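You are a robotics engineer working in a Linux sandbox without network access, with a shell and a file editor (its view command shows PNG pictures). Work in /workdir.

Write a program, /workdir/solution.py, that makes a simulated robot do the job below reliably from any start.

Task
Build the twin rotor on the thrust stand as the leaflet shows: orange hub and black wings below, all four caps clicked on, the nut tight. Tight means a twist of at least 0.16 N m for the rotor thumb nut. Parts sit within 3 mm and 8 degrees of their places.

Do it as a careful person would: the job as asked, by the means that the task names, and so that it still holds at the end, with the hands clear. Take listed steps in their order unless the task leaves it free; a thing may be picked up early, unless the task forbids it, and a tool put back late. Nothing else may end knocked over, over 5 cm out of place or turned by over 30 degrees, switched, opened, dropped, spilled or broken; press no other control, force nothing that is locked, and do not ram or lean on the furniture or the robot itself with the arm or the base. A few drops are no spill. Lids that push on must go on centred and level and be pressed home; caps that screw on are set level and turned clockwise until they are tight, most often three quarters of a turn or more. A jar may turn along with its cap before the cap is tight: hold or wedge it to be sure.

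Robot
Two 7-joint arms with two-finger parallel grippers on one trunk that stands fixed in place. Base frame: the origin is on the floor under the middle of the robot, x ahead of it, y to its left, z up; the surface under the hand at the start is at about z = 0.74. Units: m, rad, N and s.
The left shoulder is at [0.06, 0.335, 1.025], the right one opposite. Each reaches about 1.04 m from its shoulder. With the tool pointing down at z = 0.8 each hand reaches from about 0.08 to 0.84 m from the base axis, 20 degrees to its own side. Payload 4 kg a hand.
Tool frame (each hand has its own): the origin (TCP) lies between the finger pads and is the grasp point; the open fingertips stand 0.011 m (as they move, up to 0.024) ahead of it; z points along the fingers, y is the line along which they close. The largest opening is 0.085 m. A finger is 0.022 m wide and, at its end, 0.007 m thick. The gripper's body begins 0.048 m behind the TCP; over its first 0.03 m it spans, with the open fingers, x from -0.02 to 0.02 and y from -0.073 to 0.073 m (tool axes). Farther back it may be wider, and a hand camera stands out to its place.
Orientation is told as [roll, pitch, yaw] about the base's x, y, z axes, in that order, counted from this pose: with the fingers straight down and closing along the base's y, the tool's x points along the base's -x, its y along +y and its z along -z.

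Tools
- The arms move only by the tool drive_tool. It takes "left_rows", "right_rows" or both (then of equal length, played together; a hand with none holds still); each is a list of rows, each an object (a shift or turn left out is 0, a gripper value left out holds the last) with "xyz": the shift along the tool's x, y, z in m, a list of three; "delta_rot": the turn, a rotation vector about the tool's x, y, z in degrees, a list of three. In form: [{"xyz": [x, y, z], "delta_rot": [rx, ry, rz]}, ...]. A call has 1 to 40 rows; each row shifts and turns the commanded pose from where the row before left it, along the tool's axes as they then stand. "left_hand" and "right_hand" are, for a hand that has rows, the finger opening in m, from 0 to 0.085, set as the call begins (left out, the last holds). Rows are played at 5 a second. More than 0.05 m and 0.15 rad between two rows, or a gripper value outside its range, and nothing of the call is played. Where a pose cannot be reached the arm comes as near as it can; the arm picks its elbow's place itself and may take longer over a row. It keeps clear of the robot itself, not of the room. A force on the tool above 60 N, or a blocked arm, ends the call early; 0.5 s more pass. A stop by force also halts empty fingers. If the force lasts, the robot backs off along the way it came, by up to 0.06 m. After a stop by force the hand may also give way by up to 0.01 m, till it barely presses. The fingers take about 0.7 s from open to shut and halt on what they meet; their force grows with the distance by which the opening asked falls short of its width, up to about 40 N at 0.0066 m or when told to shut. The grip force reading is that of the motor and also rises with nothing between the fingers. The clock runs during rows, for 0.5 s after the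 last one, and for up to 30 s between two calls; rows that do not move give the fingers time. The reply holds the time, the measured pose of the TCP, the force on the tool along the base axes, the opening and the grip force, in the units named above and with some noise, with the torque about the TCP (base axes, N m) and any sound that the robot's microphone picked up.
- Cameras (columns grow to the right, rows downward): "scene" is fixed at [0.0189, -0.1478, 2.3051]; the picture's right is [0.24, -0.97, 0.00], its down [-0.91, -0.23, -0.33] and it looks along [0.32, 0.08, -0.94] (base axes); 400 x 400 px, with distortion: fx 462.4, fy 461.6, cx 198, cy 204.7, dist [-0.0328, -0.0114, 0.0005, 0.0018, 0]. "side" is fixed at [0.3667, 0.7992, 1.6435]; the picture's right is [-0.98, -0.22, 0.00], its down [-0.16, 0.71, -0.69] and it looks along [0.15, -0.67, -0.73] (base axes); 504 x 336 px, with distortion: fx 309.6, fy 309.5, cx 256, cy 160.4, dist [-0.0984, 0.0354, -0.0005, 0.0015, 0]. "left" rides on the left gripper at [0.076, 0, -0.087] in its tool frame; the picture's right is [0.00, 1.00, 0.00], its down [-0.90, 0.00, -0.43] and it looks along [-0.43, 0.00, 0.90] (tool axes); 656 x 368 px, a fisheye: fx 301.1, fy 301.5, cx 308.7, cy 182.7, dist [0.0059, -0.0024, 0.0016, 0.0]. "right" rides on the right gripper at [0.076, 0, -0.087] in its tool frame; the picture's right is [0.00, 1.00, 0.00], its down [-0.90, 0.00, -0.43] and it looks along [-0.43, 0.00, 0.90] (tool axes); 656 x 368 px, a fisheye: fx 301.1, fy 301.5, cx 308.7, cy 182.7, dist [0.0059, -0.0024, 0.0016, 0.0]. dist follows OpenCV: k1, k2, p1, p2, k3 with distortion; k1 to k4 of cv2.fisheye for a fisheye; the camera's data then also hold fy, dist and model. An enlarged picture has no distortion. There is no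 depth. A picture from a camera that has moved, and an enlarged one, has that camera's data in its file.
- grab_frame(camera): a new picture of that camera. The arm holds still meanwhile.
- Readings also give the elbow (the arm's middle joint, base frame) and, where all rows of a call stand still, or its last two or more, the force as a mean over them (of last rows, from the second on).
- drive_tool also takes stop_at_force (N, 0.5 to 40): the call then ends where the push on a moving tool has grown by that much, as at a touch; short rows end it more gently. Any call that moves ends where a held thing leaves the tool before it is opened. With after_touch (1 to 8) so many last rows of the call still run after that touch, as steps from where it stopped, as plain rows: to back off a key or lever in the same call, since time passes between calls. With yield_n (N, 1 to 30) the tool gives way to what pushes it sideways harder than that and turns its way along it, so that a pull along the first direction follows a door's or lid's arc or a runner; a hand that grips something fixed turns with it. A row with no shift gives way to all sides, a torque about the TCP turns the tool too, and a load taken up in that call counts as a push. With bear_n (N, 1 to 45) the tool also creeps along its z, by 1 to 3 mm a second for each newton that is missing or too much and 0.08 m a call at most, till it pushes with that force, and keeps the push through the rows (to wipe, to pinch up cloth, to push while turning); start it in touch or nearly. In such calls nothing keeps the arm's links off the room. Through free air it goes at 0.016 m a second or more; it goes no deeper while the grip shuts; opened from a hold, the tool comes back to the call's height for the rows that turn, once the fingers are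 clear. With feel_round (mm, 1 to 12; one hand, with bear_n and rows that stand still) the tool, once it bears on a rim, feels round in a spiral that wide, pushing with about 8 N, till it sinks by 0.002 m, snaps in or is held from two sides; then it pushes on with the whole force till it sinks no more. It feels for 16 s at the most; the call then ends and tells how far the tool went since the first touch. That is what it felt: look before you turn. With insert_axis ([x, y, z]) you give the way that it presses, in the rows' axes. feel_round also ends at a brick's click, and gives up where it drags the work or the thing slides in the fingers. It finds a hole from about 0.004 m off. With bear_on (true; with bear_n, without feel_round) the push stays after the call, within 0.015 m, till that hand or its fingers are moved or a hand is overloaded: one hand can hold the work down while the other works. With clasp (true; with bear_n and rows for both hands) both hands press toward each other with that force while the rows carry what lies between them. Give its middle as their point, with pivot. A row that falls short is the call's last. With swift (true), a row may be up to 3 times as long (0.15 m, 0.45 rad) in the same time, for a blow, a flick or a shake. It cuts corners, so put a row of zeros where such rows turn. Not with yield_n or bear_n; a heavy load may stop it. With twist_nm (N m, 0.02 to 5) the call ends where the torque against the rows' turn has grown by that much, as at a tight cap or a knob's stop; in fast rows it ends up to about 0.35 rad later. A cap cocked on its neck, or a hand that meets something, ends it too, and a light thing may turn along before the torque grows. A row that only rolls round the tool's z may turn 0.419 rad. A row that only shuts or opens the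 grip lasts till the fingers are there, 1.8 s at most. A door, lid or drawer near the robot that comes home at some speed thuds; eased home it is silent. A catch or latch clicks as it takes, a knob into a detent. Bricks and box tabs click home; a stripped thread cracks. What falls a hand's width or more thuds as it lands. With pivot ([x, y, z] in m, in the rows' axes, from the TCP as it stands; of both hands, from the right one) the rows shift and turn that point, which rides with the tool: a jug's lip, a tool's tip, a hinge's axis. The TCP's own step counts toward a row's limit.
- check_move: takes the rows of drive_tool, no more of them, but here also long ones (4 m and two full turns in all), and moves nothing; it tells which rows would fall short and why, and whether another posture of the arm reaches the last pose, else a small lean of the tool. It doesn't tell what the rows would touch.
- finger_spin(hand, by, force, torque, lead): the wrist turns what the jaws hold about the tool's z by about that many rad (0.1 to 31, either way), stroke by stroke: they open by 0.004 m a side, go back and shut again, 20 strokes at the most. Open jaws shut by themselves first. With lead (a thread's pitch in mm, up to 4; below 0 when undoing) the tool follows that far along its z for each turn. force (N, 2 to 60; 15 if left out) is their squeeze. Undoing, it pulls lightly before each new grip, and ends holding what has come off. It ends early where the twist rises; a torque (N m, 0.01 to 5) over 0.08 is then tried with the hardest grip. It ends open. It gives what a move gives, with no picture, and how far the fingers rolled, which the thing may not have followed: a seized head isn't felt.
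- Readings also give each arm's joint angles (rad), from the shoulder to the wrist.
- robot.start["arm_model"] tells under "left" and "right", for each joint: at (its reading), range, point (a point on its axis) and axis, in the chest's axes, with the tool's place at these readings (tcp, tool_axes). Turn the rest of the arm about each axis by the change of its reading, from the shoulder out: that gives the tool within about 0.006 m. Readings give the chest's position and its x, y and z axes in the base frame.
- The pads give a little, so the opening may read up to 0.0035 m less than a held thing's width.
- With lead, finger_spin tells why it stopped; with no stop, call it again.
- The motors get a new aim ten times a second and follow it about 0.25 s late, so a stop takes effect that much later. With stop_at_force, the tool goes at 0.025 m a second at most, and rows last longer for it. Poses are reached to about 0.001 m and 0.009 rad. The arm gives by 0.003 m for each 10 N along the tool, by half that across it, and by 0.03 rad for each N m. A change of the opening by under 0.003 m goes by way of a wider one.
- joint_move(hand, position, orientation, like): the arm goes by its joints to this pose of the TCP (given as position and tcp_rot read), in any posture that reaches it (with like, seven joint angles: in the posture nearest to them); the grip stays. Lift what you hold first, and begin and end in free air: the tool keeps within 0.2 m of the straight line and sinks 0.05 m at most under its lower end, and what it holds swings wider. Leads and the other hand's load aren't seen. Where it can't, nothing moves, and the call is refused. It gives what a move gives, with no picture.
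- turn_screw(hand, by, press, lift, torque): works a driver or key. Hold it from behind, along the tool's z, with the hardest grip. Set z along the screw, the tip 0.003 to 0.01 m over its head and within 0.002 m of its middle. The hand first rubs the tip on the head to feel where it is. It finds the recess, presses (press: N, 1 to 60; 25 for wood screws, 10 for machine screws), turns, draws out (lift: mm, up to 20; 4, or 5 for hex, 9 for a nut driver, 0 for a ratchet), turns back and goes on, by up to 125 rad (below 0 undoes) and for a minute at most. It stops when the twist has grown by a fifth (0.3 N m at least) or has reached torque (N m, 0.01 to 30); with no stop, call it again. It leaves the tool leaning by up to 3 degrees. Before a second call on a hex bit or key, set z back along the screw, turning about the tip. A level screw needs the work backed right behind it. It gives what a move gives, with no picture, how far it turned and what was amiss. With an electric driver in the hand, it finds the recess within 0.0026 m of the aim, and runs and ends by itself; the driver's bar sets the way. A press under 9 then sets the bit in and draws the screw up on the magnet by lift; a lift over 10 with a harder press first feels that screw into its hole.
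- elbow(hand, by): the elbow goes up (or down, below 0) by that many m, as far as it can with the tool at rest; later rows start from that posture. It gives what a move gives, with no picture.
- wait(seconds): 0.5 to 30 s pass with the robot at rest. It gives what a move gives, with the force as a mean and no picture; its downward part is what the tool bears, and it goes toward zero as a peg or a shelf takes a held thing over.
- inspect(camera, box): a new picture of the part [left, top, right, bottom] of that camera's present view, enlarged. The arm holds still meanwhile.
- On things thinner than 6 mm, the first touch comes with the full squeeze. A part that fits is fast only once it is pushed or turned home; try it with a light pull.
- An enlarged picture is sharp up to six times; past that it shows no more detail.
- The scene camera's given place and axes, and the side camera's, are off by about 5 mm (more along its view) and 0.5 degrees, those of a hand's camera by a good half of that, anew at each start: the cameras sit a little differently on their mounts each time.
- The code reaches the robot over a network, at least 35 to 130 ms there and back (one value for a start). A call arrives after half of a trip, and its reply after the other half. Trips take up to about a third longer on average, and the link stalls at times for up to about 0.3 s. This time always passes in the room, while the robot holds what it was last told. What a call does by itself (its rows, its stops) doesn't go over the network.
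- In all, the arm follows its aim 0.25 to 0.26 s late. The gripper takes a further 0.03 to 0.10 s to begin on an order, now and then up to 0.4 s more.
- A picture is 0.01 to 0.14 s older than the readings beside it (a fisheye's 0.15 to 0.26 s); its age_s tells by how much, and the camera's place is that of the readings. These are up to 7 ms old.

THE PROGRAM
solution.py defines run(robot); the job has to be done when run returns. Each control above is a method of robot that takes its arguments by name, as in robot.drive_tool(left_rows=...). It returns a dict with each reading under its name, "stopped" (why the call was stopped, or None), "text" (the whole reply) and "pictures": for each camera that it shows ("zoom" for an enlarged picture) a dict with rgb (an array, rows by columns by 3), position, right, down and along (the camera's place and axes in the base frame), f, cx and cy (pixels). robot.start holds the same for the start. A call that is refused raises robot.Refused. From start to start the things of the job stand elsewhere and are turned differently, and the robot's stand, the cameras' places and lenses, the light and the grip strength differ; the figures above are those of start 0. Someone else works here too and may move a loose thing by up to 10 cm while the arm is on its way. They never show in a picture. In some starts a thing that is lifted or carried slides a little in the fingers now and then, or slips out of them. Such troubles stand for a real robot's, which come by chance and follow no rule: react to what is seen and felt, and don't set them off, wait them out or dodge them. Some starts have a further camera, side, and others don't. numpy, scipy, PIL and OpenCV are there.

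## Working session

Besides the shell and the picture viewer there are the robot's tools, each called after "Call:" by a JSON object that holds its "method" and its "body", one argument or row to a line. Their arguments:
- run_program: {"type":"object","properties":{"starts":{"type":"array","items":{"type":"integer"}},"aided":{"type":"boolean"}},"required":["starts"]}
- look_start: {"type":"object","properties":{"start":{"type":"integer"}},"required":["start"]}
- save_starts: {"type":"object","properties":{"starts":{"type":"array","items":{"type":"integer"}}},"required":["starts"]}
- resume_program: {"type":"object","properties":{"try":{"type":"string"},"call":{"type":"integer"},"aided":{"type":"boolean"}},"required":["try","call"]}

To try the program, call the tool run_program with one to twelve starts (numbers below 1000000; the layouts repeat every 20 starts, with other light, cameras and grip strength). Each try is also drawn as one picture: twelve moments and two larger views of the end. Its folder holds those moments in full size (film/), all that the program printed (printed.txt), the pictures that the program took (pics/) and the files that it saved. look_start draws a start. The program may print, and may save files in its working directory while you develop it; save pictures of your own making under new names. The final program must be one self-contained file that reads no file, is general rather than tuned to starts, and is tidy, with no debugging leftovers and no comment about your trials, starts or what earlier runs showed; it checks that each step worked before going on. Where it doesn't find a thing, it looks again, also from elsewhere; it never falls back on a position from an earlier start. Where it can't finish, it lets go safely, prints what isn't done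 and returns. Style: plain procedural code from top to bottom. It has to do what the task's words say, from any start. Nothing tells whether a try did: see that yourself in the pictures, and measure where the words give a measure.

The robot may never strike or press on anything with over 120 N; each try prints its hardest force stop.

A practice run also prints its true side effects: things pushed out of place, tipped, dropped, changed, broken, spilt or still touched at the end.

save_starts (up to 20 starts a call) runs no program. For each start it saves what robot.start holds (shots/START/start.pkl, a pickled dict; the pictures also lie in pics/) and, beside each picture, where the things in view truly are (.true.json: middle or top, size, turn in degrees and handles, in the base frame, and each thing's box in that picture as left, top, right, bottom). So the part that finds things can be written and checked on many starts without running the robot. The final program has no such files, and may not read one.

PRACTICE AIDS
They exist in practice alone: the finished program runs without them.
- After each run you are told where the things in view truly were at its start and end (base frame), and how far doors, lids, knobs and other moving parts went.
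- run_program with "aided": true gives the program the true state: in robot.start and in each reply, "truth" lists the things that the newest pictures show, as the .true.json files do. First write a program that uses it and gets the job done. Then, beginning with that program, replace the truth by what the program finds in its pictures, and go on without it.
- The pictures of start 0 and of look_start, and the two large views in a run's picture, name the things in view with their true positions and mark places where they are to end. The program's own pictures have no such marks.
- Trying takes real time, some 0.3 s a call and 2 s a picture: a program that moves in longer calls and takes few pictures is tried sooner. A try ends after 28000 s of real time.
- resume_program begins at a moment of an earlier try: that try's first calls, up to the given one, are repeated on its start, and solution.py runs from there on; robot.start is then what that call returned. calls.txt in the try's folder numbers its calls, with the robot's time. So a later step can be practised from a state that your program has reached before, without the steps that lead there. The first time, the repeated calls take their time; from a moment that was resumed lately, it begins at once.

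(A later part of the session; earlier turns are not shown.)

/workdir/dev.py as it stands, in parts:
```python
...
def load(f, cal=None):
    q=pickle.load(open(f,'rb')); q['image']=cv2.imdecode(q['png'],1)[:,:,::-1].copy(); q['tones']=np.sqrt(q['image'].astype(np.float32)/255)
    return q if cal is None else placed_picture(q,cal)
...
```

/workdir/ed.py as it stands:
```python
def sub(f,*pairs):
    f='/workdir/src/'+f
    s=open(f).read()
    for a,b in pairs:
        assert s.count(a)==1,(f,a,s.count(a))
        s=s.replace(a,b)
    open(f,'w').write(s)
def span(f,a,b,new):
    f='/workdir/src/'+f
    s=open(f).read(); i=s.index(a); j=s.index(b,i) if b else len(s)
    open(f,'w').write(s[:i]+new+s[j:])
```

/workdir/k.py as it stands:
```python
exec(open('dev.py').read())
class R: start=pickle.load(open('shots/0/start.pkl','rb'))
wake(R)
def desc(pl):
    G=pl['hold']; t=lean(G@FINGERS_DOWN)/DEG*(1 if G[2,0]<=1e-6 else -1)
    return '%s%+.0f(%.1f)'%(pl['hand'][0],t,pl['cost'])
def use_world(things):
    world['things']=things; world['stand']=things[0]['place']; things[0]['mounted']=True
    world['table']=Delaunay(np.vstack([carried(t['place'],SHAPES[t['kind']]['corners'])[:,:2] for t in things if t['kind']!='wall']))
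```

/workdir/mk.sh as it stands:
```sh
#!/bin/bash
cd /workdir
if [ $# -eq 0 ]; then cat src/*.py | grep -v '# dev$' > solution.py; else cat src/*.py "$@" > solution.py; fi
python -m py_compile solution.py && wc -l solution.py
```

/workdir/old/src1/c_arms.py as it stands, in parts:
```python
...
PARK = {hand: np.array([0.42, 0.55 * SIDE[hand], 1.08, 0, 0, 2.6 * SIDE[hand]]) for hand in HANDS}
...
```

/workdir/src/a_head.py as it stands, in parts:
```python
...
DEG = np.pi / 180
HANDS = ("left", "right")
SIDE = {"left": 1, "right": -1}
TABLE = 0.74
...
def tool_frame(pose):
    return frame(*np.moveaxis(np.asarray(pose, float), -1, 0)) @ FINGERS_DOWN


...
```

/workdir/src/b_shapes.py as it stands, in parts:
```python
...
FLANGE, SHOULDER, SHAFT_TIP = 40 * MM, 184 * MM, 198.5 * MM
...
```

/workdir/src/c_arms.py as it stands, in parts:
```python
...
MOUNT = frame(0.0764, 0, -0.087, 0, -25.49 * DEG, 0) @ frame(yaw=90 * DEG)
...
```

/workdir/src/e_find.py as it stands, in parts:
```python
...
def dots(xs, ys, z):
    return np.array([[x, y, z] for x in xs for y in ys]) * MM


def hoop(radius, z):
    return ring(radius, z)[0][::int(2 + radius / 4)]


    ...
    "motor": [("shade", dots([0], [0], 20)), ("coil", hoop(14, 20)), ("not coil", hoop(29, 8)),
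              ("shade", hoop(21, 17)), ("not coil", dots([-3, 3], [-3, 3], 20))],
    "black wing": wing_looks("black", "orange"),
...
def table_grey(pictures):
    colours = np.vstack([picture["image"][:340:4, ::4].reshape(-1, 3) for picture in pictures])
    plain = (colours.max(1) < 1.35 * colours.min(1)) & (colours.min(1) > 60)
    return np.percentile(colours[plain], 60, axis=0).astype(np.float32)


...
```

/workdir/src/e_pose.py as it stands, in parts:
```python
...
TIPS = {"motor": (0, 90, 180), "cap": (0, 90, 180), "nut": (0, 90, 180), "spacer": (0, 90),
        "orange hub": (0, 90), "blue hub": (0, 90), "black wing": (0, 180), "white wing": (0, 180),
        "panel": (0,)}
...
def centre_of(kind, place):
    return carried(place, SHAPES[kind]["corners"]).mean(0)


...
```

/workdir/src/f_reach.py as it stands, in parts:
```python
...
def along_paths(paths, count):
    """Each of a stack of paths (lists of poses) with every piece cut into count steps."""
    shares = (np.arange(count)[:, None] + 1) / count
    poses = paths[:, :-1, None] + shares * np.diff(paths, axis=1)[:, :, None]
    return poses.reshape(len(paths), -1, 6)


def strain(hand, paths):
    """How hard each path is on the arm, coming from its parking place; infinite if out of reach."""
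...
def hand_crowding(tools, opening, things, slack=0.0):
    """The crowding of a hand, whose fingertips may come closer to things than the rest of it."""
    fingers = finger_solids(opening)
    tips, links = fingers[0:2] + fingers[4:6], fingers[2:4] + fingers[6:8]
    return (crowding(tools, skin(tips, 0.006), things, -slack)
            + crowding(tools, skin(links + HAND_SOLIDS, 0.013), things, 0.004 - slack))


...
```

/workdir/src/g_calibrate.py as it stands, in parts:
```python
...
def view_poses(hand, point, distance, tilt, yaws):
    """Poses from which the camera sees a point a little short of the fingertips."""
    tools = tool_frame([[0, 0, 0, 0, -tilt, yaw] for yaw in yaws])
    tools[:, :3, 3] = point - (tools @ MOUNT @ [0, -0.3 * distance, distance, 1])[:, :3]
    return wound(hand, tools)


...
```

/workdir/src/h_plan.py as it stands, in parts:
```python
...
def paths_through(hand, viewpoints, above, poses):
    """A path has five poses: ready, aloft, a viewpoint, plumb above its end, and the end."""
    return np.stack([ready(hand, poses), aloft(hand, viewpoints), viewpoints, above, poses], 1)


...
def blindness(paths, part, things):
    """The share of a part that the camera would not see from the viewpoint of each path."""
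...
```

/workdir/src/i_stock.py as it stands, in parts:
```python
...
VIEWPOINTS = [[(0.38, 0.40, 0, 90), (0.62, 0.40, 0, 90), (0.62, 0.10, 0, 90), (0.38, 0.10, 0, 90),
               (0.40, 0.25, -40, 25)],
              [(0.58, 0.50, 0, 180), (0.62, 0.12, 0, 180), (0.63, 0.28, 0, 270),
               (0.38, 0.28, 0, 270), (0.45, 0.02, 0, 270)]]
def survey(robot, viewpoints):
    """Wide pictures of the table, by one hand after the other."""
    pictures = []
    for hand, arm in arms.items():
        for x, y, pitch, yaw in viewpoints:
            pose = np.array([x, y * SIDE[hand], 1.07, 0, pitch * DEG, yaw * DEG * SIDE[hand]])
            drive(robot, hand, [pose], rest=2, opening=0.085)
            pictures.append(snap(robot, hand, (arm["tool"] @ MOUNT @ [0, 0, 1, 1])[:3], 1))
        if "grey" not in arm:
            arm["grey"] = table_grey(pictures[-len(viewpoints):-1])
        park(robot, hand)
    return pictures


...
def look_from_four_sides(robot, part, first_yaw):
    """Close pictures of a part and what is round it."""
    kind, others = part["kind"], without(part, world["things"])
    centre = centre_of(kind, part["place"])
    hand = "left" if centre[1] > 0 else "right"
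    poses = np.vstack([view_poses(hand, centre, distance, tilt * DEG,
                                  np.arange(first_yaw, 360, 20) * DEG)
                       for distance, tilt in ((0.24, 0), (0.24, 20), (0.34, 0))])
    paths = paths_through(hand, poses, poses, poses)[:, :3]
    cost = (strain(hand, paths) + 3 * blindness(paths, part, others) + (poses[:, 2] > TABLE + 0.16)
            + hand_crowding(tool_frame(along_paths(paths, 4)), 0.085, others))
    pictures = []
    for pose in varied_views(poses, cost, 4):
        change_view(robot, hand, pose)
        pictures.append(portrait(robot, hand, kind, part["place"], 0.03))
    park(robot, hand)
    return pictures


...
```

```bash
cd /workdir && cp -r src old/src_032 && cat > e1.py <<'EOF'
from ed import *
sub('e_find.py',('''("not coil", dots([-3, 3], [-3, 3], 20))],''','''("metal", hoop(7.2, 20))],'''))
EOF
python e1.py; cat > v1.py <<'EOF'
exec(open('k.py').read())
W=pickle.load(open('worlds.pkl','rb'))
print(sorted(W))
far=[]
for s in W:
    for t in W[s]:
        if t['kind'] in TIPS:
            c=centre_of(t['kind'],t['place']); far.append((round(c[0],3),round(c[1],3),s,t['kind']))
far.sort(); print(far[-12:]); print(far[:8]); print(sorted(far,key=lambda f:abs(f[1]))[-8:])
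print([ (s,(W[s][0]['place'][:2,3]).round(2)) for s in W])
use_world(W[11] if 11 in W else W[0])
for x in (0.25,0.3,0.8,0.85,0.9,0.95,1.0):
    out=[]
    for y in (0.0,0.2,0.4,0.6):
        centre=np.array([x,y,0.75]); row=[]
        for d,tilt in ((0.24, 0), (0.24, 20), (0.34, 0),(0.24,-20),(0.3,-40),(0.24,40),(0.34,40),(0.34,20)):
            poses=view_poses('left',centre,d,tilt*DEG,np.arange(0,360,20)*DEG)
            paths=paths_through('left',poses,poses,poses)[:,:3]
            c=strain('left',paths)+hand_crowding(tool_frame(along_paths(paths,4)),0.085,[])
            row.append('%d'%(c<3).sum())
        out.append('/'.join(row))
    print(x,'   '.join(out))
EOF
python v1.py; cat src/h_plan.py | sed -n 1,200p
```

```text
[0, 1, 4, 6, 7, 8, 9, 11, 13, 14, 17, 19]
[(np.float64(0.764), np.float64(0.133), 17, 'black wing'), (np.float64(0.768), np.float64(0.437), 11, 'black wing'), (np.float64(0.77), np.float64(-0.435), 4, 'cap'), (np.float64(0.774), np.float64(0.255), 11, 'panel'), (np.float64(0.774), np.float64(0.301), 4, 'cap'), (np.float64(0.775), np.float64(-0.019), 8, 'nut'), (np.float64(0.781), np.float64(-0.453), 8, 'white wing'), (np.float64(0.79), np.float64(-0.267), 0, 'white wing'), (np.float64(0.823), np.float64(-0.103), 6, 'panel'), (np.float64(0.846), np.float64(0.104), 11, 'white wing'), (np.float64(0.86), np.float64(-0.17), 8, 'panel'), (np.float64(0.917), np.float64(-0.054), 11, 'motor')]
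[(np.float64(0.235), np.float64(-0.299), 19, 'cap'), (np.float64(0.248), np.float64(-0.207), 1, 'white wing'), (np.float64(0.256), np.float64(0.193), 19, 'cap'), (np.float64(0.265), np.float64(0.352), 1, 'cap'), (np.float64(0.269), np.float64(-0.407), 1, 'cap'), (np.float64(0.274), np.float64(0.094), 13, 'orange hub'), (np.float64(0.277), np.float64(0.275), 13, 'spacer'), (np.float64(0.287), np.float64(0.161), 7, 'spacer')]
[(np.float64(0.614), np.float64(-0.453), 0, 'blue hub'), (np.float64(0.781), np.float64(-0.453), 8, 'white wing'), (np.float64(0.337), np.float64(0.458), 7, 'black wing'), (np.float64(0.478), np.float64(0.475), 1, 'black wing'), (np.float64(0.477), np.float64(-0.482), 8, 'cap'), (np.float64(0.579), np.float64(0.534), 9, 'black wing'), (np.float64(0.494), np.float64(-0.541), 4, 'white wing'), (np.float64(0.456), np.float64(0.552), 17, 'spacer')]
[(0, array([0.55, 0.02])), (1, array([0.46, 0.02])), (4, array([ 0.6 , -0.03])), (6, array([ 0.56, -0.03])), (7, array([0.46, 0.02])), (8, array([ 0.61, -0.08])), (9, array([0.56, 0.07])), (11, array([0.65, 0.12])), (13, array([0.45, 0.02])), (14, array([ 0.5 , -0.03])), (17, array([0.61, 0.07])), (19, array([0.45, 0.12]))]
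0.25 18/17/18/18/8/11/8/17   17/14/17/12/11/13/15/18   17/13/17/13/10/13/16/17   17/18/17/15/6/13/6/17
0.3 17/18/17/17/8/10/8/18   18/16/18/14/9/14/14/17   17/14/17/13/10/13/16/17   18/18/18/16/7/10/8/17
0.8 0/3/0/5/6/6/6/4   0/6/0/8/8/8/6/6   1/7/0/7/7/8/7/6   0/5/0/7/7/7/7/5
0.85 0/0/0/5/5/5/5/0   0/5/0/6/6/6/6/4   0/5/0/6/7/7/6/4   0/1/0/5/6/5/5/3
0.9 0/0/0/1/5/5/5/0   0/0/0/5/6/6/6/0   0/0/0/4/6/6/6/2   0/0/0/3/5/5/5/0
0.95 0/0/0/0/5/3/3/0   0/0/0/2/5/4/4/0   0/0/0/2/5/5/5/0   0/0/0/0/5/3/4/0
1.0 0/0/0/0/3/0/3/0   0/0/0/0/4/4/4/0   0/0/0/0/4/3/4/0   0/0/0/0/4/2/3/0


# ---------------------------------------------------------------- choosing hand and grip

WIDTH = {"motor": 44 * MM, "spacer": 22 * MM, "cap": 16 * MM, "nut": 32 * MM, "panel": 24 * MM,
         "orange hub": 22 * MM, "blue hub": 22 * MM, "black wing": 16 * MM, "white wing": 16 * MM}
# How far above a part's foot the fingertips end.
GRIP_HEIGHT = {"motor": 3 * MM, "spacer": 3 * MM, "cap": 2.5 * MM, "nut": 2.5 * MM,
               "panel": 5 * MM, "orange hub": 15 * MM, "blue hub": 15 * MM}
# Grips on a wing's root: cost, the hand's lean toward the tip and to the side (degrees), and the
# place of the pads' lowest corner (mm). Only the first group clears the walls of a hub.
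HUB_GRIPS = [(0, 15, 0, 24, 4.4), (0.1, 25, 0, 22, 3.7), (0.4, 38, 0, 21, 2.6),
             (0.6, 0, 0, 14, 6.5), (0.9, -25, 0, 20, 3), (1.5, -15, 0, -6, 6.5)]
TABLE_GRIPS = [(0, 0, 0, 30, 3), (0.8, 0, 0, 4, 3), (0.8, 0, 8, 30, 4.6), (0.8, 0, -8, 30, 4.6),
               (1.2, 0, 0, 0.5, 3), (1.6, 0, 15, 30, 6.5), (1.6, 0, -15, 30, 6.5),
               (2.0, 0, 0, -2.5, 3)]


def width_of(part):
    """How far apart the fingers are on a part; a hub on its side is held by its two pins."""
    return 66 * MM if "hub" in part["kind"] and tip_of(part) else WIDTH[part["kind"]]


def grip_frame(width, yaw, tilt, corner, height, camera):
    """The tool's frame in a part's frame, with the pads' lowest corner at (corner, height).

    The hand leans toward the x axis, turned by yaw; its camera is on the "low" or "high" side.
    """
    tip = frame(yaw=yaw) @ frame(corner, 0, height, 0, tilt) @ frame(-11 * MM)
    turn = frame(yaw=np.pi * (camera == "low")) @ FINGERS_DOWN
    return tip @ turn @ frame(z=-tip_reach(width))


def upright_grips(kind, camera, mounting):
    options, width = [], WIDTH[kind]
    if "wing" in kind:
        for cost, outward, roll, corner, height in HUB_GRIPS + TABLE_GRIPS * (not mounting):
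            yaw, tips = np.pi * (outward < 0), frame(z=height * MM)
            hold = grip_frame(width, yaw, abs(outward) * DEG, np.cos(yaw) * corner * MM,
                              height * MM, camera)
            options.append((cost, tips @ frame(roll=roll * DEG) @ inverse(tips) @ hold, hold))
        return options
    tilts = [0] if mounting and kind == "nut" else [0, 15, 25, 38, 50]
    for tilt in np.array(tilts[camera == "high":]) * DEG:
        corner = max(4, 11 - 12 * np.sin(tilt)) * MM
        for yaw in np.array([0, 25, -25, 40, -40] if "hub" in kind else [0]) * DEG:
            hold = grip_frame(width, yaw, tilt, corner, GRIP_HEIGHT[kind], camera)
            options.append((1.5 * tilt ** 2 + 0.5 * abs(yaw), hold, hold))
    return options


def tipped_grips(part, camera):
    """Grips that keep the pads off the face on which a part will lie after a quarter turn back."""
    kind, options = part["kind"], []
    lying = resting(kind, tip_of(part))
    face = carried(lying, SHAPES[kind]["corners"])[:, 0].min()
    for tilt in np.array([0, 55] if "wing" in kind else [0, 30, 38, 45]) * DEG:
        corner = max(5 * MM, face + (15.5 if "hub" in kind else -1) * MM + 22 * MM * np.cos(tilt))
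        height = 1.2 * MM
        if "wing" in kind:
            corner, height = lying[0, 3] - (16 if tilt else 8) * MM, 3 * MM
        hold = inverse(lying) @ grip_frame(width_of(part), 0, tilt, corner, height, camera)
        options.append((0.5 * tilt, hold, hold))
    return options


def grips(part, mounting):
    """The ways to hold a part: their costs, and the tool's frames in the part's before and after
    the fingers shut. These differ where the pads roll a wing to lie flat against them."""
    options = []
    for camera in ("low", "high"):
        options += (tipped_grips(part, camera) if tip_of(part)
                    else upright_grips(part["kind"], camera, mounting))
    return tuple(np.array(column) for column in zip(*options))


def likenesses(kind):
    """The turns about a part's bore that leave it looking the same."""
    return frame(yaw=np.arange(0, 2 * np.pi - 0.01, PERIOD[kind] or 15 * DEG))


def paths_through(hand, viewpoints, above, poses):
    """A path has five poses: ready, aloft, a viewpoint, plumb above its end, and the end."""
    return np.stack([ready(hand, poses), aloft(hand, viewpoints), viewpoints, above, poses], 1)


def pick_paths(hand, tools):
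    """Paths to parts, with a viewpoint that is drawn back along the fingers."""
    poses = wound(hand, tools)
    above = shifted(poses, dz=0.016)
    return paths_through(hand, backed(above, 0.05), above, poses)


def place_paths(hand, tools, goal):
    """Paths to seats; over a pin the viewpoint is to one side, so that the hub shows."""
    poses = wound(hand, tools)
    above = shifted(poses, dz=goal["rim"] + 0.008)
    across = tools[:, :2, 1]
    outward = (across * (poses[:, :2] - world["stand"][:2, 3])).sum(1, keepdims=True) > -0.005
    aside = np.where(outward, 1, -1) * across * 0.025 * ("hub" in goal["base"])
    return paths_through(hand, shifted(above, *aside.T), above, shifted(poses, dz=0.002))


def path_costs(hand, paths, kind, held, opening, things, part=None, slack=0.0):
    """What it takes to follow each path with open fingers, and all but its end with a part held."""
    tools = tool_frame(along_paths(paths, 4))
    others = [thing for thing in things if thing is not part]
    load = skin(SHAPES[kind]["bulk"], 0.008)
    cost = np.where(np.linalg.norm(wrist_offset(hand, paths[:, -1]), axis=1) < 0.78, 0.0, np.inf)
    for test in (lambda able: 2 * hand_crowding(tools[able, -1:], opening, things, slack),
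                 lambda able: strain(hand, paths[able]),
                 lambda able: hand_crowding(tools[able], opening, things, slack),
                 lambda able: crowding(tools[able, :-4] @ held[able, None], load, others, -slack)):
        able = np.isfinite(cost)
        if able.any():
            cost[able] += test(able)
    return cost


def blindness(paths, part, things):
    """The share of a part that the camera would not see from the viewpoint of each path."""
    points = SHAPES[part["kind"]]["points"]
    points = carried(part["place"], points[::len(points) // 20])
    eyes = np.repeat((tool_frame(paths[:, 2]) @ MOUNT)[:, :3, 3], len(points), 0)
    points = np.tile(points, (len(paths), 1))
    unseen = np.zeros(len(points), bool)
    for thing in things:
        if thing.get("mounted"):
            back = inverse(thing["place"])
            unseen |= hidden(SHAPES[thing["kind"]]["bulk"], carried(back, points),
                             carried(back, eyes), 0)
    return unseen.reshape(len(paths), -1).mean(1)


def plans(parts, goal, things):
    """Ways to bring one of some like parts to a goal, the easiest first.

    Parts near the stand are preferred, since the growing rotor makes them harder to reach.
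    """
    if not parts:
        return []
    kind, width, found = goal["kind"], width_of(parts[0]), []
    efforts, grasps, holds = grips(parts[0], goal["base"] != "table")
    turns = likenesses(kind)
    landings = turns @ goal["landing"]
    opened = (turns @ grasps[:, None]).reshape(-1, 4, 4)
    shut = (landings @ holds[:, None]).reshape(-1, 4, 4)
    held = np.repeat(inverse(holds), len(turns), 0)
    for hand in HANDS:
        within = [part for part in parts if SIDE[hand] * part["place"][1, 3] > -0.28]
        if not within or SIDE[hand] * goal["seat"][1, 3] < -0.28:
            continue
        brings = place_paths(hand, goal["seat"] @ shut, goal)
        placing = path_costs(hand, brings, kind, held, width + 0.008, things)
        useful = np.repeat(np.isfinite(placing).reshape(len(holds), -1).any(1), len(turns))
        for part in within if useful.any() else []:
            fetches = pick_paths(hand, part["place"] @ opened)
            picking = np.full(len(opened), np.inf)
            for opening, extra in ((width + 0.012, 0.0), (width + 0.006, 1.0)):
                if np.isinf(picking).all():
                    picking[useful] = extra + path_costs(hand, fetches[useful], kind, held[useful],
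                                                         opening, things, part)
                    spread = opening
            picking += 5 * blindness(fetches, part, things)
            picking += 4 * min(gap(part["place"], world["stand"]), 0.3)
            for grip, effort in enumerate(efforts):
                own = np.arange(len(turns)) + grip * len(turns)
                swing = np.abs(fetches[own, None, -1, 5] - brings[own, -1, 5])
                total = effort + picking[own, None] + placing[own] + 0.1 * swing
                first, second = np.unravel_index(total.argmin(), total.shape)
                if np.isfinite(total.min()):
                    found.append({"cost": total.min(), "hand": hand, "grip": grip, "part": part,
                                  "goal": goal, "opening": spread, "hold": holds[grip],
                                  "grasp": turns[first] @ grasps[grip],
                                  "picked": turns[first], "fetch": fetches[own[first]],
                                  "placed": landings[second], "bring": brings[own[second]]})
    return sorted(found, key=lambda plan: plan["cost"])


# ---------------------------------------------------------------- the leaflet's steps

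def rotor(hub, wing):
    return [(kind, hub, frame(yaw=end) @ frame(PIN_RADIUS, 0, height))
            for kind, height in ((wing, HUB_FLOOR), ("cap", HUB_FLOOR + ROOT_HEIGHT))
            for end in (0, np.pi)]


# Each step: the part, what it goes on, and its seat in the frame of that.
STEPS = [("motor", "stand", frame(z=FLANGE)),
         ("orange hub", "stand", frame(z=60 * MM, yaw=np.pi / 2)),
         *rotor("orange hub", "black wing"),
         ("spacer", "stand", frame(z=94 * MM)),
         ("motor", "stand", frame(z=114 * MM)),
         ("blue hub", "stand", frame(z=134 * MM)),
         *rotor("blue hub", "white wing"),
         ("panel", "stand", frame(z=168 * MM)),
         ("nut", "stand", frame(z=SHOULDER))]


def named(kind, things):
```

```bash
cd /workdir && cat > v2.py <<'EOF'
exec(open('k.py').read())
for extra in [(0.68,0.15,35,170),(0.70,0.15,35,170),(0.72,0.12,30,170),(0.66,0.15,35,160),(0.68,0.15,35,150)]:
  for hand in HANDS:
    V=VIEWPOINTS[0]+[extra]
    P=np.array([[x, y * SIDE[hand], 1.07, 0, p * DEG, w * DEG * SIDE[hand]] for x,y,p,w in V]+[PARK[hand]])
    print(extra,hand,[round(float(strain(hand,P[None,:n])[0]),2) for n in range(1,len(P)+1)], (tool_frame(P[-2])@MOUNT)[:3,2:].T.round(2).tolist())
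print(SHAFT_TIP)
EOF
python v2.py; cat src/c_arms.py; sed -n 200,330p src/h_plan.py
```

```text
(0.68, 0.15, 35, 170) left [0.11, 0.32, 0.73, 0.73, 0.73, 0.73, 0.73] [[0.16, -0.03, -0.99], [0.69, 0.15, 1.19]]
(0.68, 0.15, 35, 170) right [0.11, 0.32, 0.72, 0.72, 0.72, 0.72, 0.72] [[0.16, 0.03, -0.99], [0.69, -0.15, 1.19]]
(0.7, 0.15, 35, 170) left [0.11, 0.32, 0.73, 0.73, 0.73, 0.73, 0.73] [[0.16, -0.03, -0.99], [0.71, 0.15, 1.19]]
(0.7, 0.15, 35, 170) right [0.11, 0.32, 0.72, 0.72, 0.72, 0.72, 0.72] [[0.16, 0.03, -0.99], [0.71, -0.15, 1.19]]
(0.72, 0.12, 30, 170) left [0.11, 0.32, 0.73, 0.73, 0.73, 0.73, 0.73] [[0.08, -0.01, -1.0], [0.74, 0.12, 1.18]]
(0.72, 0.12, 30, 170) right [0.11, 0.32, 0.72, 0.72, 0.72, 0.72, 0.72] [[0.08, 0.01, -1.0], [0.74, -0.12, 1.18]]
(0.66, 0.15, 35, 160) left [0.11, 0.32, 0.73, 0.73, 0.73, 0.73, 0.73] [[0.16, -0.06, -0.99], [0.67, 0.15, 1.19]]
(0.66, 0.15, 35, 160) right [0.11, 0.32, 0.72, 0.72, 0.72, 0.72, 0.72] [[0.16, 0.06, -0.99], [0.67, -0.15, 1.19]]
(0.68, 0.15, 35, 150) left [0.11, 0.32, 0.73, 0.73, 0.73, 0.73, 0.73] [[0.14, -0.08, -0.99], [0.69, 0.14, 1.19]]
(0.68, 0.15, 35, 150) right [0.11, 0.32, 0.72, 0.72, 0.72, 0.72, 0.72] [[0.14, 0.08, -0.99], [0.69, -0.14, 1.19]]
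0.1985


# ---------------------------------------------------------------- moving and looking

MOUNT = frame(0.0764, 0, -0.087, 0, -25.49 * DEG, 0) @ frame(yaw=90 * DEG)
# The covariance of the tool's place and turn about the commanded ones.
SCATTER = np.diag(np.repeat([0.6 * MM, 0.2 * DEG], 3) ** 2)


class Setback(Exception):
    """Something went otherwise than planned: the hand has to draw back and look again."""


def note(reply):
    """Keeps the readings of a reply, and whether a cap was heard to pop off its pin."""
    world["popped"] = world.get("popped") or "pop" in reply.get("text", "")
    for hand, arm in arms.items():
        arm.update(tool=tool_frame(np.r_[reply[hand + "_position"], reply[hand + "_tcp_rot"]]),
                   width=reply[hand + "_width"], force=np.array(reply[hand + "_ft_force"]),
                   joints=np.array(reply[hand + "_joint angles"]))
    return reply


def restart_aim(hand, yaw_near):
    """After a move that no rows account for, only the reading tells the commanded pose."""
    arms[hand].update(aim=tool_pose(arms[hand]["tool"], yaw_near), spread=2 * SCATTER)


def correct_aim(hand, start):
    """Weighs the reading after a move from start into the aim, as a Kalman filter does."""
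    arm, lever = arms[hand], np.eye(6)
    aim, tool = tool_frame(arm["aim"]), arm["tool"]
    lever[:3, 3:] = np.cross(np.eye(3), aim[:3, 3] - start[:3]).T
    spread = lever @ arm["spread"] @ lever.T + 0.03 * SCATTER
    unrest = min(4.0, 0.7 + (np.linalg.norm(aim[:3, 3] - start[:3]) / 0.15) ** 2)
    gain = spread @ np.linalg.inv(spread + SCATTER * (unrest + arm["force"] @ arm["force"] / 8))
    turn = Rotation.from_matrix(tool[:3, :3] @ aim[:3, :3].T).as_rotvec()
    change = gain @ np.r_[tool[:3, 3] - aim[:3, 3], turn]
    innovation(hand, np.r_[tool[:3, 3] - aim[:3, 3], turn], spread)  # dev
    aim[:3, 3] += change[:3]
    aim[:3, :3] = Rotation.from_rotvec(change[3:]).as_matrix() @ aim[:3, :3]
    arm.update(aim=tool_pose(aim, arm["aim"][5]), spread=spread - gain @ spread)


def between(poses, step=0.047, turn=0.14):
    """Poses in small steps along straight pieces, from the first of the given ones to the last."""
    result = [poses[0]]
    for start, end in zip(poses, poses[1:]):
        change = end - start
        count = int(max(np.linalg.norm(change[:3]) / step, np.linalg.norm(change[3:]) / turn)) + 1
        result += [start + change * (k + 1) / count for k in range(count)]
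    return np.array(result)


def apart(poses, tool):
    """How far poses are from a tool frame; a turn counts as it moves a point 0.14 m away."""
    return np.linalg.norm((tool_frame(poses) - tool) * [0.1, 0.1, 0.1, 1], axis=(-1, -2))


def rows_along(start, poses):
    """Rows from a pose through others, rounded as the robot rounds them, and where they end."""
    rows, aim = [], tool_frame(start)
    for tool in tool_frame(poses):
        move = inverse(aim) @ tool
        shift = move[:3, 3].round(4)
        turn = Rotation.from_matrix(move[:3, :3]).as_rotvec(degrees=True).round(2)
        rows.append({"xyz": shift.tolist(), "delta_rot": turn.tolist()})
        move[:3, 3], move[:3, :3] = shift, Rotation.from_rotvec(turn, degrees=True).as_matrix()
        aim = aim @ move
    return rows, tool_pose(aim, poses[-1][5])


def drive(robot, hand, goals, rest=0, opening=None, step=0.047, **options):
    """Moves the tool through the goals and then holds it still for some rows.

    Rows count from the commanded pose, which is kept as the arm's aim.
    """
    arm = arms[hand]
    poses = between([arm["aim"], *goals], step)
    poses = np.vstack([poses, np.tile(poses[-1], (rest, 1))])
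    if opening is not None:
        options[hand + "_hand"] = float(np.clip(opening, 0, 0.085))
    for first in range(0, len(poses) - 1, 40):
        piece = poses[first:first + 41]
        rows, end = rows_along(arm["aim"], piece[1:])
        reply = note(robot.drive_tool(**{hand + "_rows": rows}, **options))
        arm["aim"] = end
        if reply["stopped"] or "out of reach" in reply["text"]:
            restart_aim(hand, piece[apart(piece, arm["tool"]).argmin(), 5])
            return reply
    correct_aim(hand, poses[0])
    return reply


def travel(robot, hand, goals, **options):
    """A move that has to arrive."""
    reply = drive(robot, hand, goals, **options)
    if reply["stopped"]:
        raise Setback(reply["stopped"].split(";")[0])
    if apart(goals[-1], arms[hand]["tool"]) > 0.015:
        raise Setback("the arm fell short")


def snap(robot, hand, point, radius):
    """An enlarged picture of a ball about a point, from where the hand rests."""
    lens = arms[hand]["lens"]
    rows, columns = lens["rgb"].shape[:2]
    local = carried(inverse(arms[hand]["tool"] @ MOUNT), np.array([point]))[0]
    distance = np.linalg.norm(local)
    spot = (lens["cx"], lens["cy"]) + lens["f"] * np.arccos(local[2] / distance) * unit(local[:2])
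    half = np.clip(lens["f"] * np.arctan(radius / distance), 30, 210) * np.ones(2)
    half[1] = min(half[1], rows / 2 - 1)
    spot = np.clip(spot, half, (columns, rows) - half)
    box = [int(value) for value in (*(spot - half), *(spot + half))]
    zoom = robot.inspect(camera=hand, box=box)["pictures"]["zoom"]
    picture = {"hand": hand, "image": zoom["rgb"], "f": zoom["f"],
               "centre": np.array([zoom["cx"], zoom["cy"]]),
               "axes": np.array([zoom["right"], zoom["down"], zoom["along"]]).T,
               "reading": arms[hand]["tool"], "width": arms[hand]["width"],
               "tones": np.sqrt(zoom["rgb"].astype(np.float32) / 255)}
    return placed_picture(picture, arms[hand]["calibration"])


def placed_picture(picture, calibration):
    """A picture with the frames of its camera and its tool.

    The calibration holds the camera's offset on its mount (six values) and the turn of the
    axes that come with the pictures (three values).
    """
    tool = picture["reading"].copy()
    turned = Rotation.from_rotvec(calibration[6:]).as_matrix() @ picture["axes"]
    tool[:3, :3] = turned @ MOUNT[:3, :3].T
    return dict(picture, tool=tool, frame=tool @ MOUNT @ frame(*calibration[:6]),
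                screens=[(finger_solids(picture["width"]) + HAND_SOLIDS[:1], tool)])
def named(kind, things):
    return next(thing for thing in things if thing["kind"] == kind)


def loose(kind, things):
    return [thing for thing in things if thing["kind"] == kind and not thing.get("mounted")]


def standing(kind, things):
    return [part for part in loose(kind, things) if not tip_of(part)]


def without(part, things):
    return [thing for thing in things if thing is not part]


def step_goal(index, things):
    """Where the part of a step goes; rim is the height of the shaft's or pin's tip over that."""
    kind, base, local = STEPS[index]
    return {"kind": kind, "base": base, "local": local, "landing": np.eye(4),
            "seat": named(base, things)["place"] @ local,
            "rim": (SHAFT_TIP if base == "stand" else PIN_TOP) - local[2, 3]}


def table_goal(kind, seat, tip):
    return {"kind": kind, "base": "table", "seat": seat, "rim": 0.03, "tip": tip,
            "landing": resting(kind, tip)}


def finished_rotor():
    things = [{"kind": "stand", "place": world["stand"]}]
    for index, (kind, _, _) in enumerate(STEPS):
        things.append({"kind": kind, "place": step_goal(index, things)["seat"]})
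    return things


def free_seats(part, tip):
    """Places on the table that are clear of all things and of the finished rotor, best first."""
    kind = part["kind"]
    taken = np.vstack([carried(thing["place"], skin(SHAPES[thing["kind"]]["bulk"], 0.02))[:, :2]
                       for thing in without(part, world["things"]) + finished_rotor()])
    yaws = np.arange(0, PERIOD[kind] or 0.1, 45 * DEG)
    xs, ys, yaws = (values.ravel() for values in np.meshgrid(
        np.arange(0.25, 0.8, 0.02), np.arange(-0.55, 0.55, 0.02), yaws))
    seats = frame(xs, ys, TABLE, yaw=yaws)
    outlines = carried(seats @ resting(kind, tip), skin(SHAPES[kind]["bulk"], 0.04))[..., :2]
    clearance = KDTree(taken).query(outlines, distance_upper_bound=0.09)[0].min(1).clip(0, 0.09)
    worth = clearance - 0.15 * np.hypot(xs - 0.45, np.abs(ys) - 0.2)
    worth[(clearance < 0.03) | (world["table"].find_simplex(outlines) < 0).any(1)] = -np.inf
    chosen = []
    while np.isfinite(worth.max()) and len(chosen) < 24:
        best = worth.argmax()
        chosen.append(seats[best])
        worth[(gap(seats, seats[best]) < 0.12) & (yaws == yaws[best])] = -np.inf
    return chosen


def easy(options):
    return bool(options) and options[0]["cost"] < 7


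def plans_aside(part, tip=0, suits=lambda moved: True):
    """Ways to put a part down elsewhere, tipped by some degrees, at a place that suits."""
    best = []
    for seat in free_seats(part, tip):
        goal = table_goal(part["kind"], seat, tip)
        options = plans([part], goal, world["things"])
        if options and (not best or options[0]["cost"] < best[0]["cost"] - 0.5):
            best = options if suits(dict(part, place=seat @ goal["landing"])) else best
        if easy(best):
            break
    return best


def plans_nearer(part, goal, later):
    """Ways to put a part where it has an easy way to its goal, among the things by then."""
    return plans_aside(part, 0, lambda moved: easy(plans([moved], goal,
                                                         without(part, later) + [moved])))


def plans_righting(part):
    """Ways to turn a tipped part back by a quarter, or to lay it so that this can be done.

    A wing is turned further, till it stands on its tip with the right side up.
    """
    tip = tip_of(part)
    back = 45 if "wing" in part["kind"] else tip - 90
    options = plans_aside(part, back)
    if easy(options):
        return options
    return plans_aside(part, tip, lambda moved: easy(plans_aside(moved, back))) or options


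def awkward_parts(first):
    """Rehearses the steps from one on; lists the hard parts, their goals and surroundings."""
    things, found = world["things"], []
    for index in range(first, len(STEPS)):
        goal = step_goal(index, things)
        parts = standing(goal["kind"], things)
        options = plans(parts, goal, things)
        part = options[0]["part"] if options else next(iter(parts), None)
        if part and not easy(options):
            found.append((part, goal, things))
        things = without(part, things) + [{"kind": goal["kind"], "place": goal["seat"],
                                           "mounted": True}]
    return found


def next_plans(index):
    """Ways to do a step, or first to right a tipped part, or to set one aside that is hard to
    reach or that a wing would shut in."""
    things = world["things"]
    goal = step_goal(index, things)
    for part in things:
        if part["kind"] in TIPS and tip_of(part) and (righting := plans_righting(part)):
            return righting
    parts = standing(goal["kind"], things)
    first_wing = "wing" in goal["kind"] and "hub" in STEPS[index - 1][0]
    for part, its_goal, later in awkward_parts(index) if first_wing else []:
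        if aside := plans_nearer(part, its_goal, later):
            return aside
    options = plans(parts, goal, things)
    for part in [] if easy(options) else parts:
        if aside := plans_nearer(part, goal, things):
            return aside
    neighbours = [thing for kind in TIPS for thing in standing(kind, things)
                  if any(0 < gap(thing["place"], part["place"]) < 0.16 for part in parts)]
    for neighbour in [] if options else neighbours:
        if plans(parts, goal, without(neighbour, things)) and (aside := plans_aside(neighbour)):
            return aside
    return options
```

```bash
cd /workdir && cat > e2.py <<'EOF'
from ed import *
sub('i_stock.py',
('''               (0.40, 0.25, -40, 25)],''','''               (0.40, 0.25, -40, 25), (0.68, 0.15, 35, 160)],'''),
('''table_grey(pictures[-len(viewpoints):-1])''','''table_grey(pictures[-len(viewpoints):][:4])'''),
('''    """Close pictures of a part and what is round it."""''','''    """Close pictures of a part and what is round it; at a steep slant if it lies far off."""'''),
('''    poses = np.vstack([view_poses(hand, centre, distance, tilt * DEG,
                                  np.arange(first_yaw, 360, 20) * DEG)
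                       for distance, tilt in ((0.24, 0), (0.24, 20), (0.34, 0))])
    paths = paths_through(hand, poses, poses, poses)[:, :3]
    cost = (strain(hand, paths) + 3 * blindness(paths, part, others) + (poses[:, 2] > TABLE + 0.16)
''','''    yaws = np.arange(first_yaw, 360, 20) * DEG
    poses = np.vstack([view_poses(hand, centre, distance, tilt * DEG, yaws) for distance, tilt
                       in ((0.24, 0), (0.24, 20), (0.34, 0), (0.24, -20), (0.3, -40), (0.24, 40))])
    paths = paths_through(hand, poses, poses, poses)[:, :3]
    cost = (strain(hand, paths) + 3 * blindness(paths, part, others) + (poses[:, 2] > TABLE + 0.16)
            + np.repeat([0, 2], 3 * len(yaws))
'''))
EOF
python e2.py && cat > v3.py <<'EOF'
exec(open('k.py').read())
W=pickle.load(open('worlds.pkl','rb'))
seen=[]
change_view=lambda robot,hand,pose: seen.append(pose)
portrait=lambda *a: None
park=lambda *a: None
for s in W:
    use_world(W[s]); out=[]
    t0=time.time()
    for t in W[s]:
        if t['kind'] in TIPS:
            seen.clear(); look_from_four_sides(None,t,0)
            tilts=[int(round(-p[4]/DEG)) for p in seen]
            if len(seen)<4 or any(x not in (0,20) for x in tilts): out.append((t['kind'],t['place'][:2,3].round(2).tolist(),tilts,[int(p[5]/DEG) for p in seen]))
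    print(s,'%.1f'%(time.time()-t0),out)
EOF
python v3.py
```

```text
0 0.6 [('panel', [0.76, 0.0], [20, 20, -20, 20], [320, 299, 140, 20])]
1 0.6 []
4 0.6 []
6 0.6 [('panel', [0.82, -0.1], [20, -40, -40, 20], [-320, -179, -140, -20])]
7 0.6 []
8 0.6 [('nut', [0.78, -0.02], [20, -20, -20, 40], [-320, -179, -140, -20]), ('panel', [0.86, -0.17], [-20, -40, -40, 20], [-180, -160, -120, 0])]
9 0.6 [('panel', [0.76, 0.09], [20, -20, 20, 20], [320, 160, 40, 0])]
11 0.7 [('cap', [0.75, 0.02], [20, 20, -40, 20], [319, 280, 180, 20]), ('motor', [0.92, -0.05], [40, 40, -40, 40], [-340, -319, -160, -20]), ('white wing', [0.78, 0.07], [40, -20, -40, 40], [320, 180, 140, 20])]
13 0.8 []
14 0.7 []
17 0.7 [('panel', [0.74, -0.02], [20, 20, -20, 20], [-320, -280, -160, -20])]
19 0.8 []
```

```bash
cd /workdir && ./mk.sh hooks.py && df -h . | tail -1
```

```text
2375 solution.py
/dev/vda        252G  5.5G   76G   7% /
```

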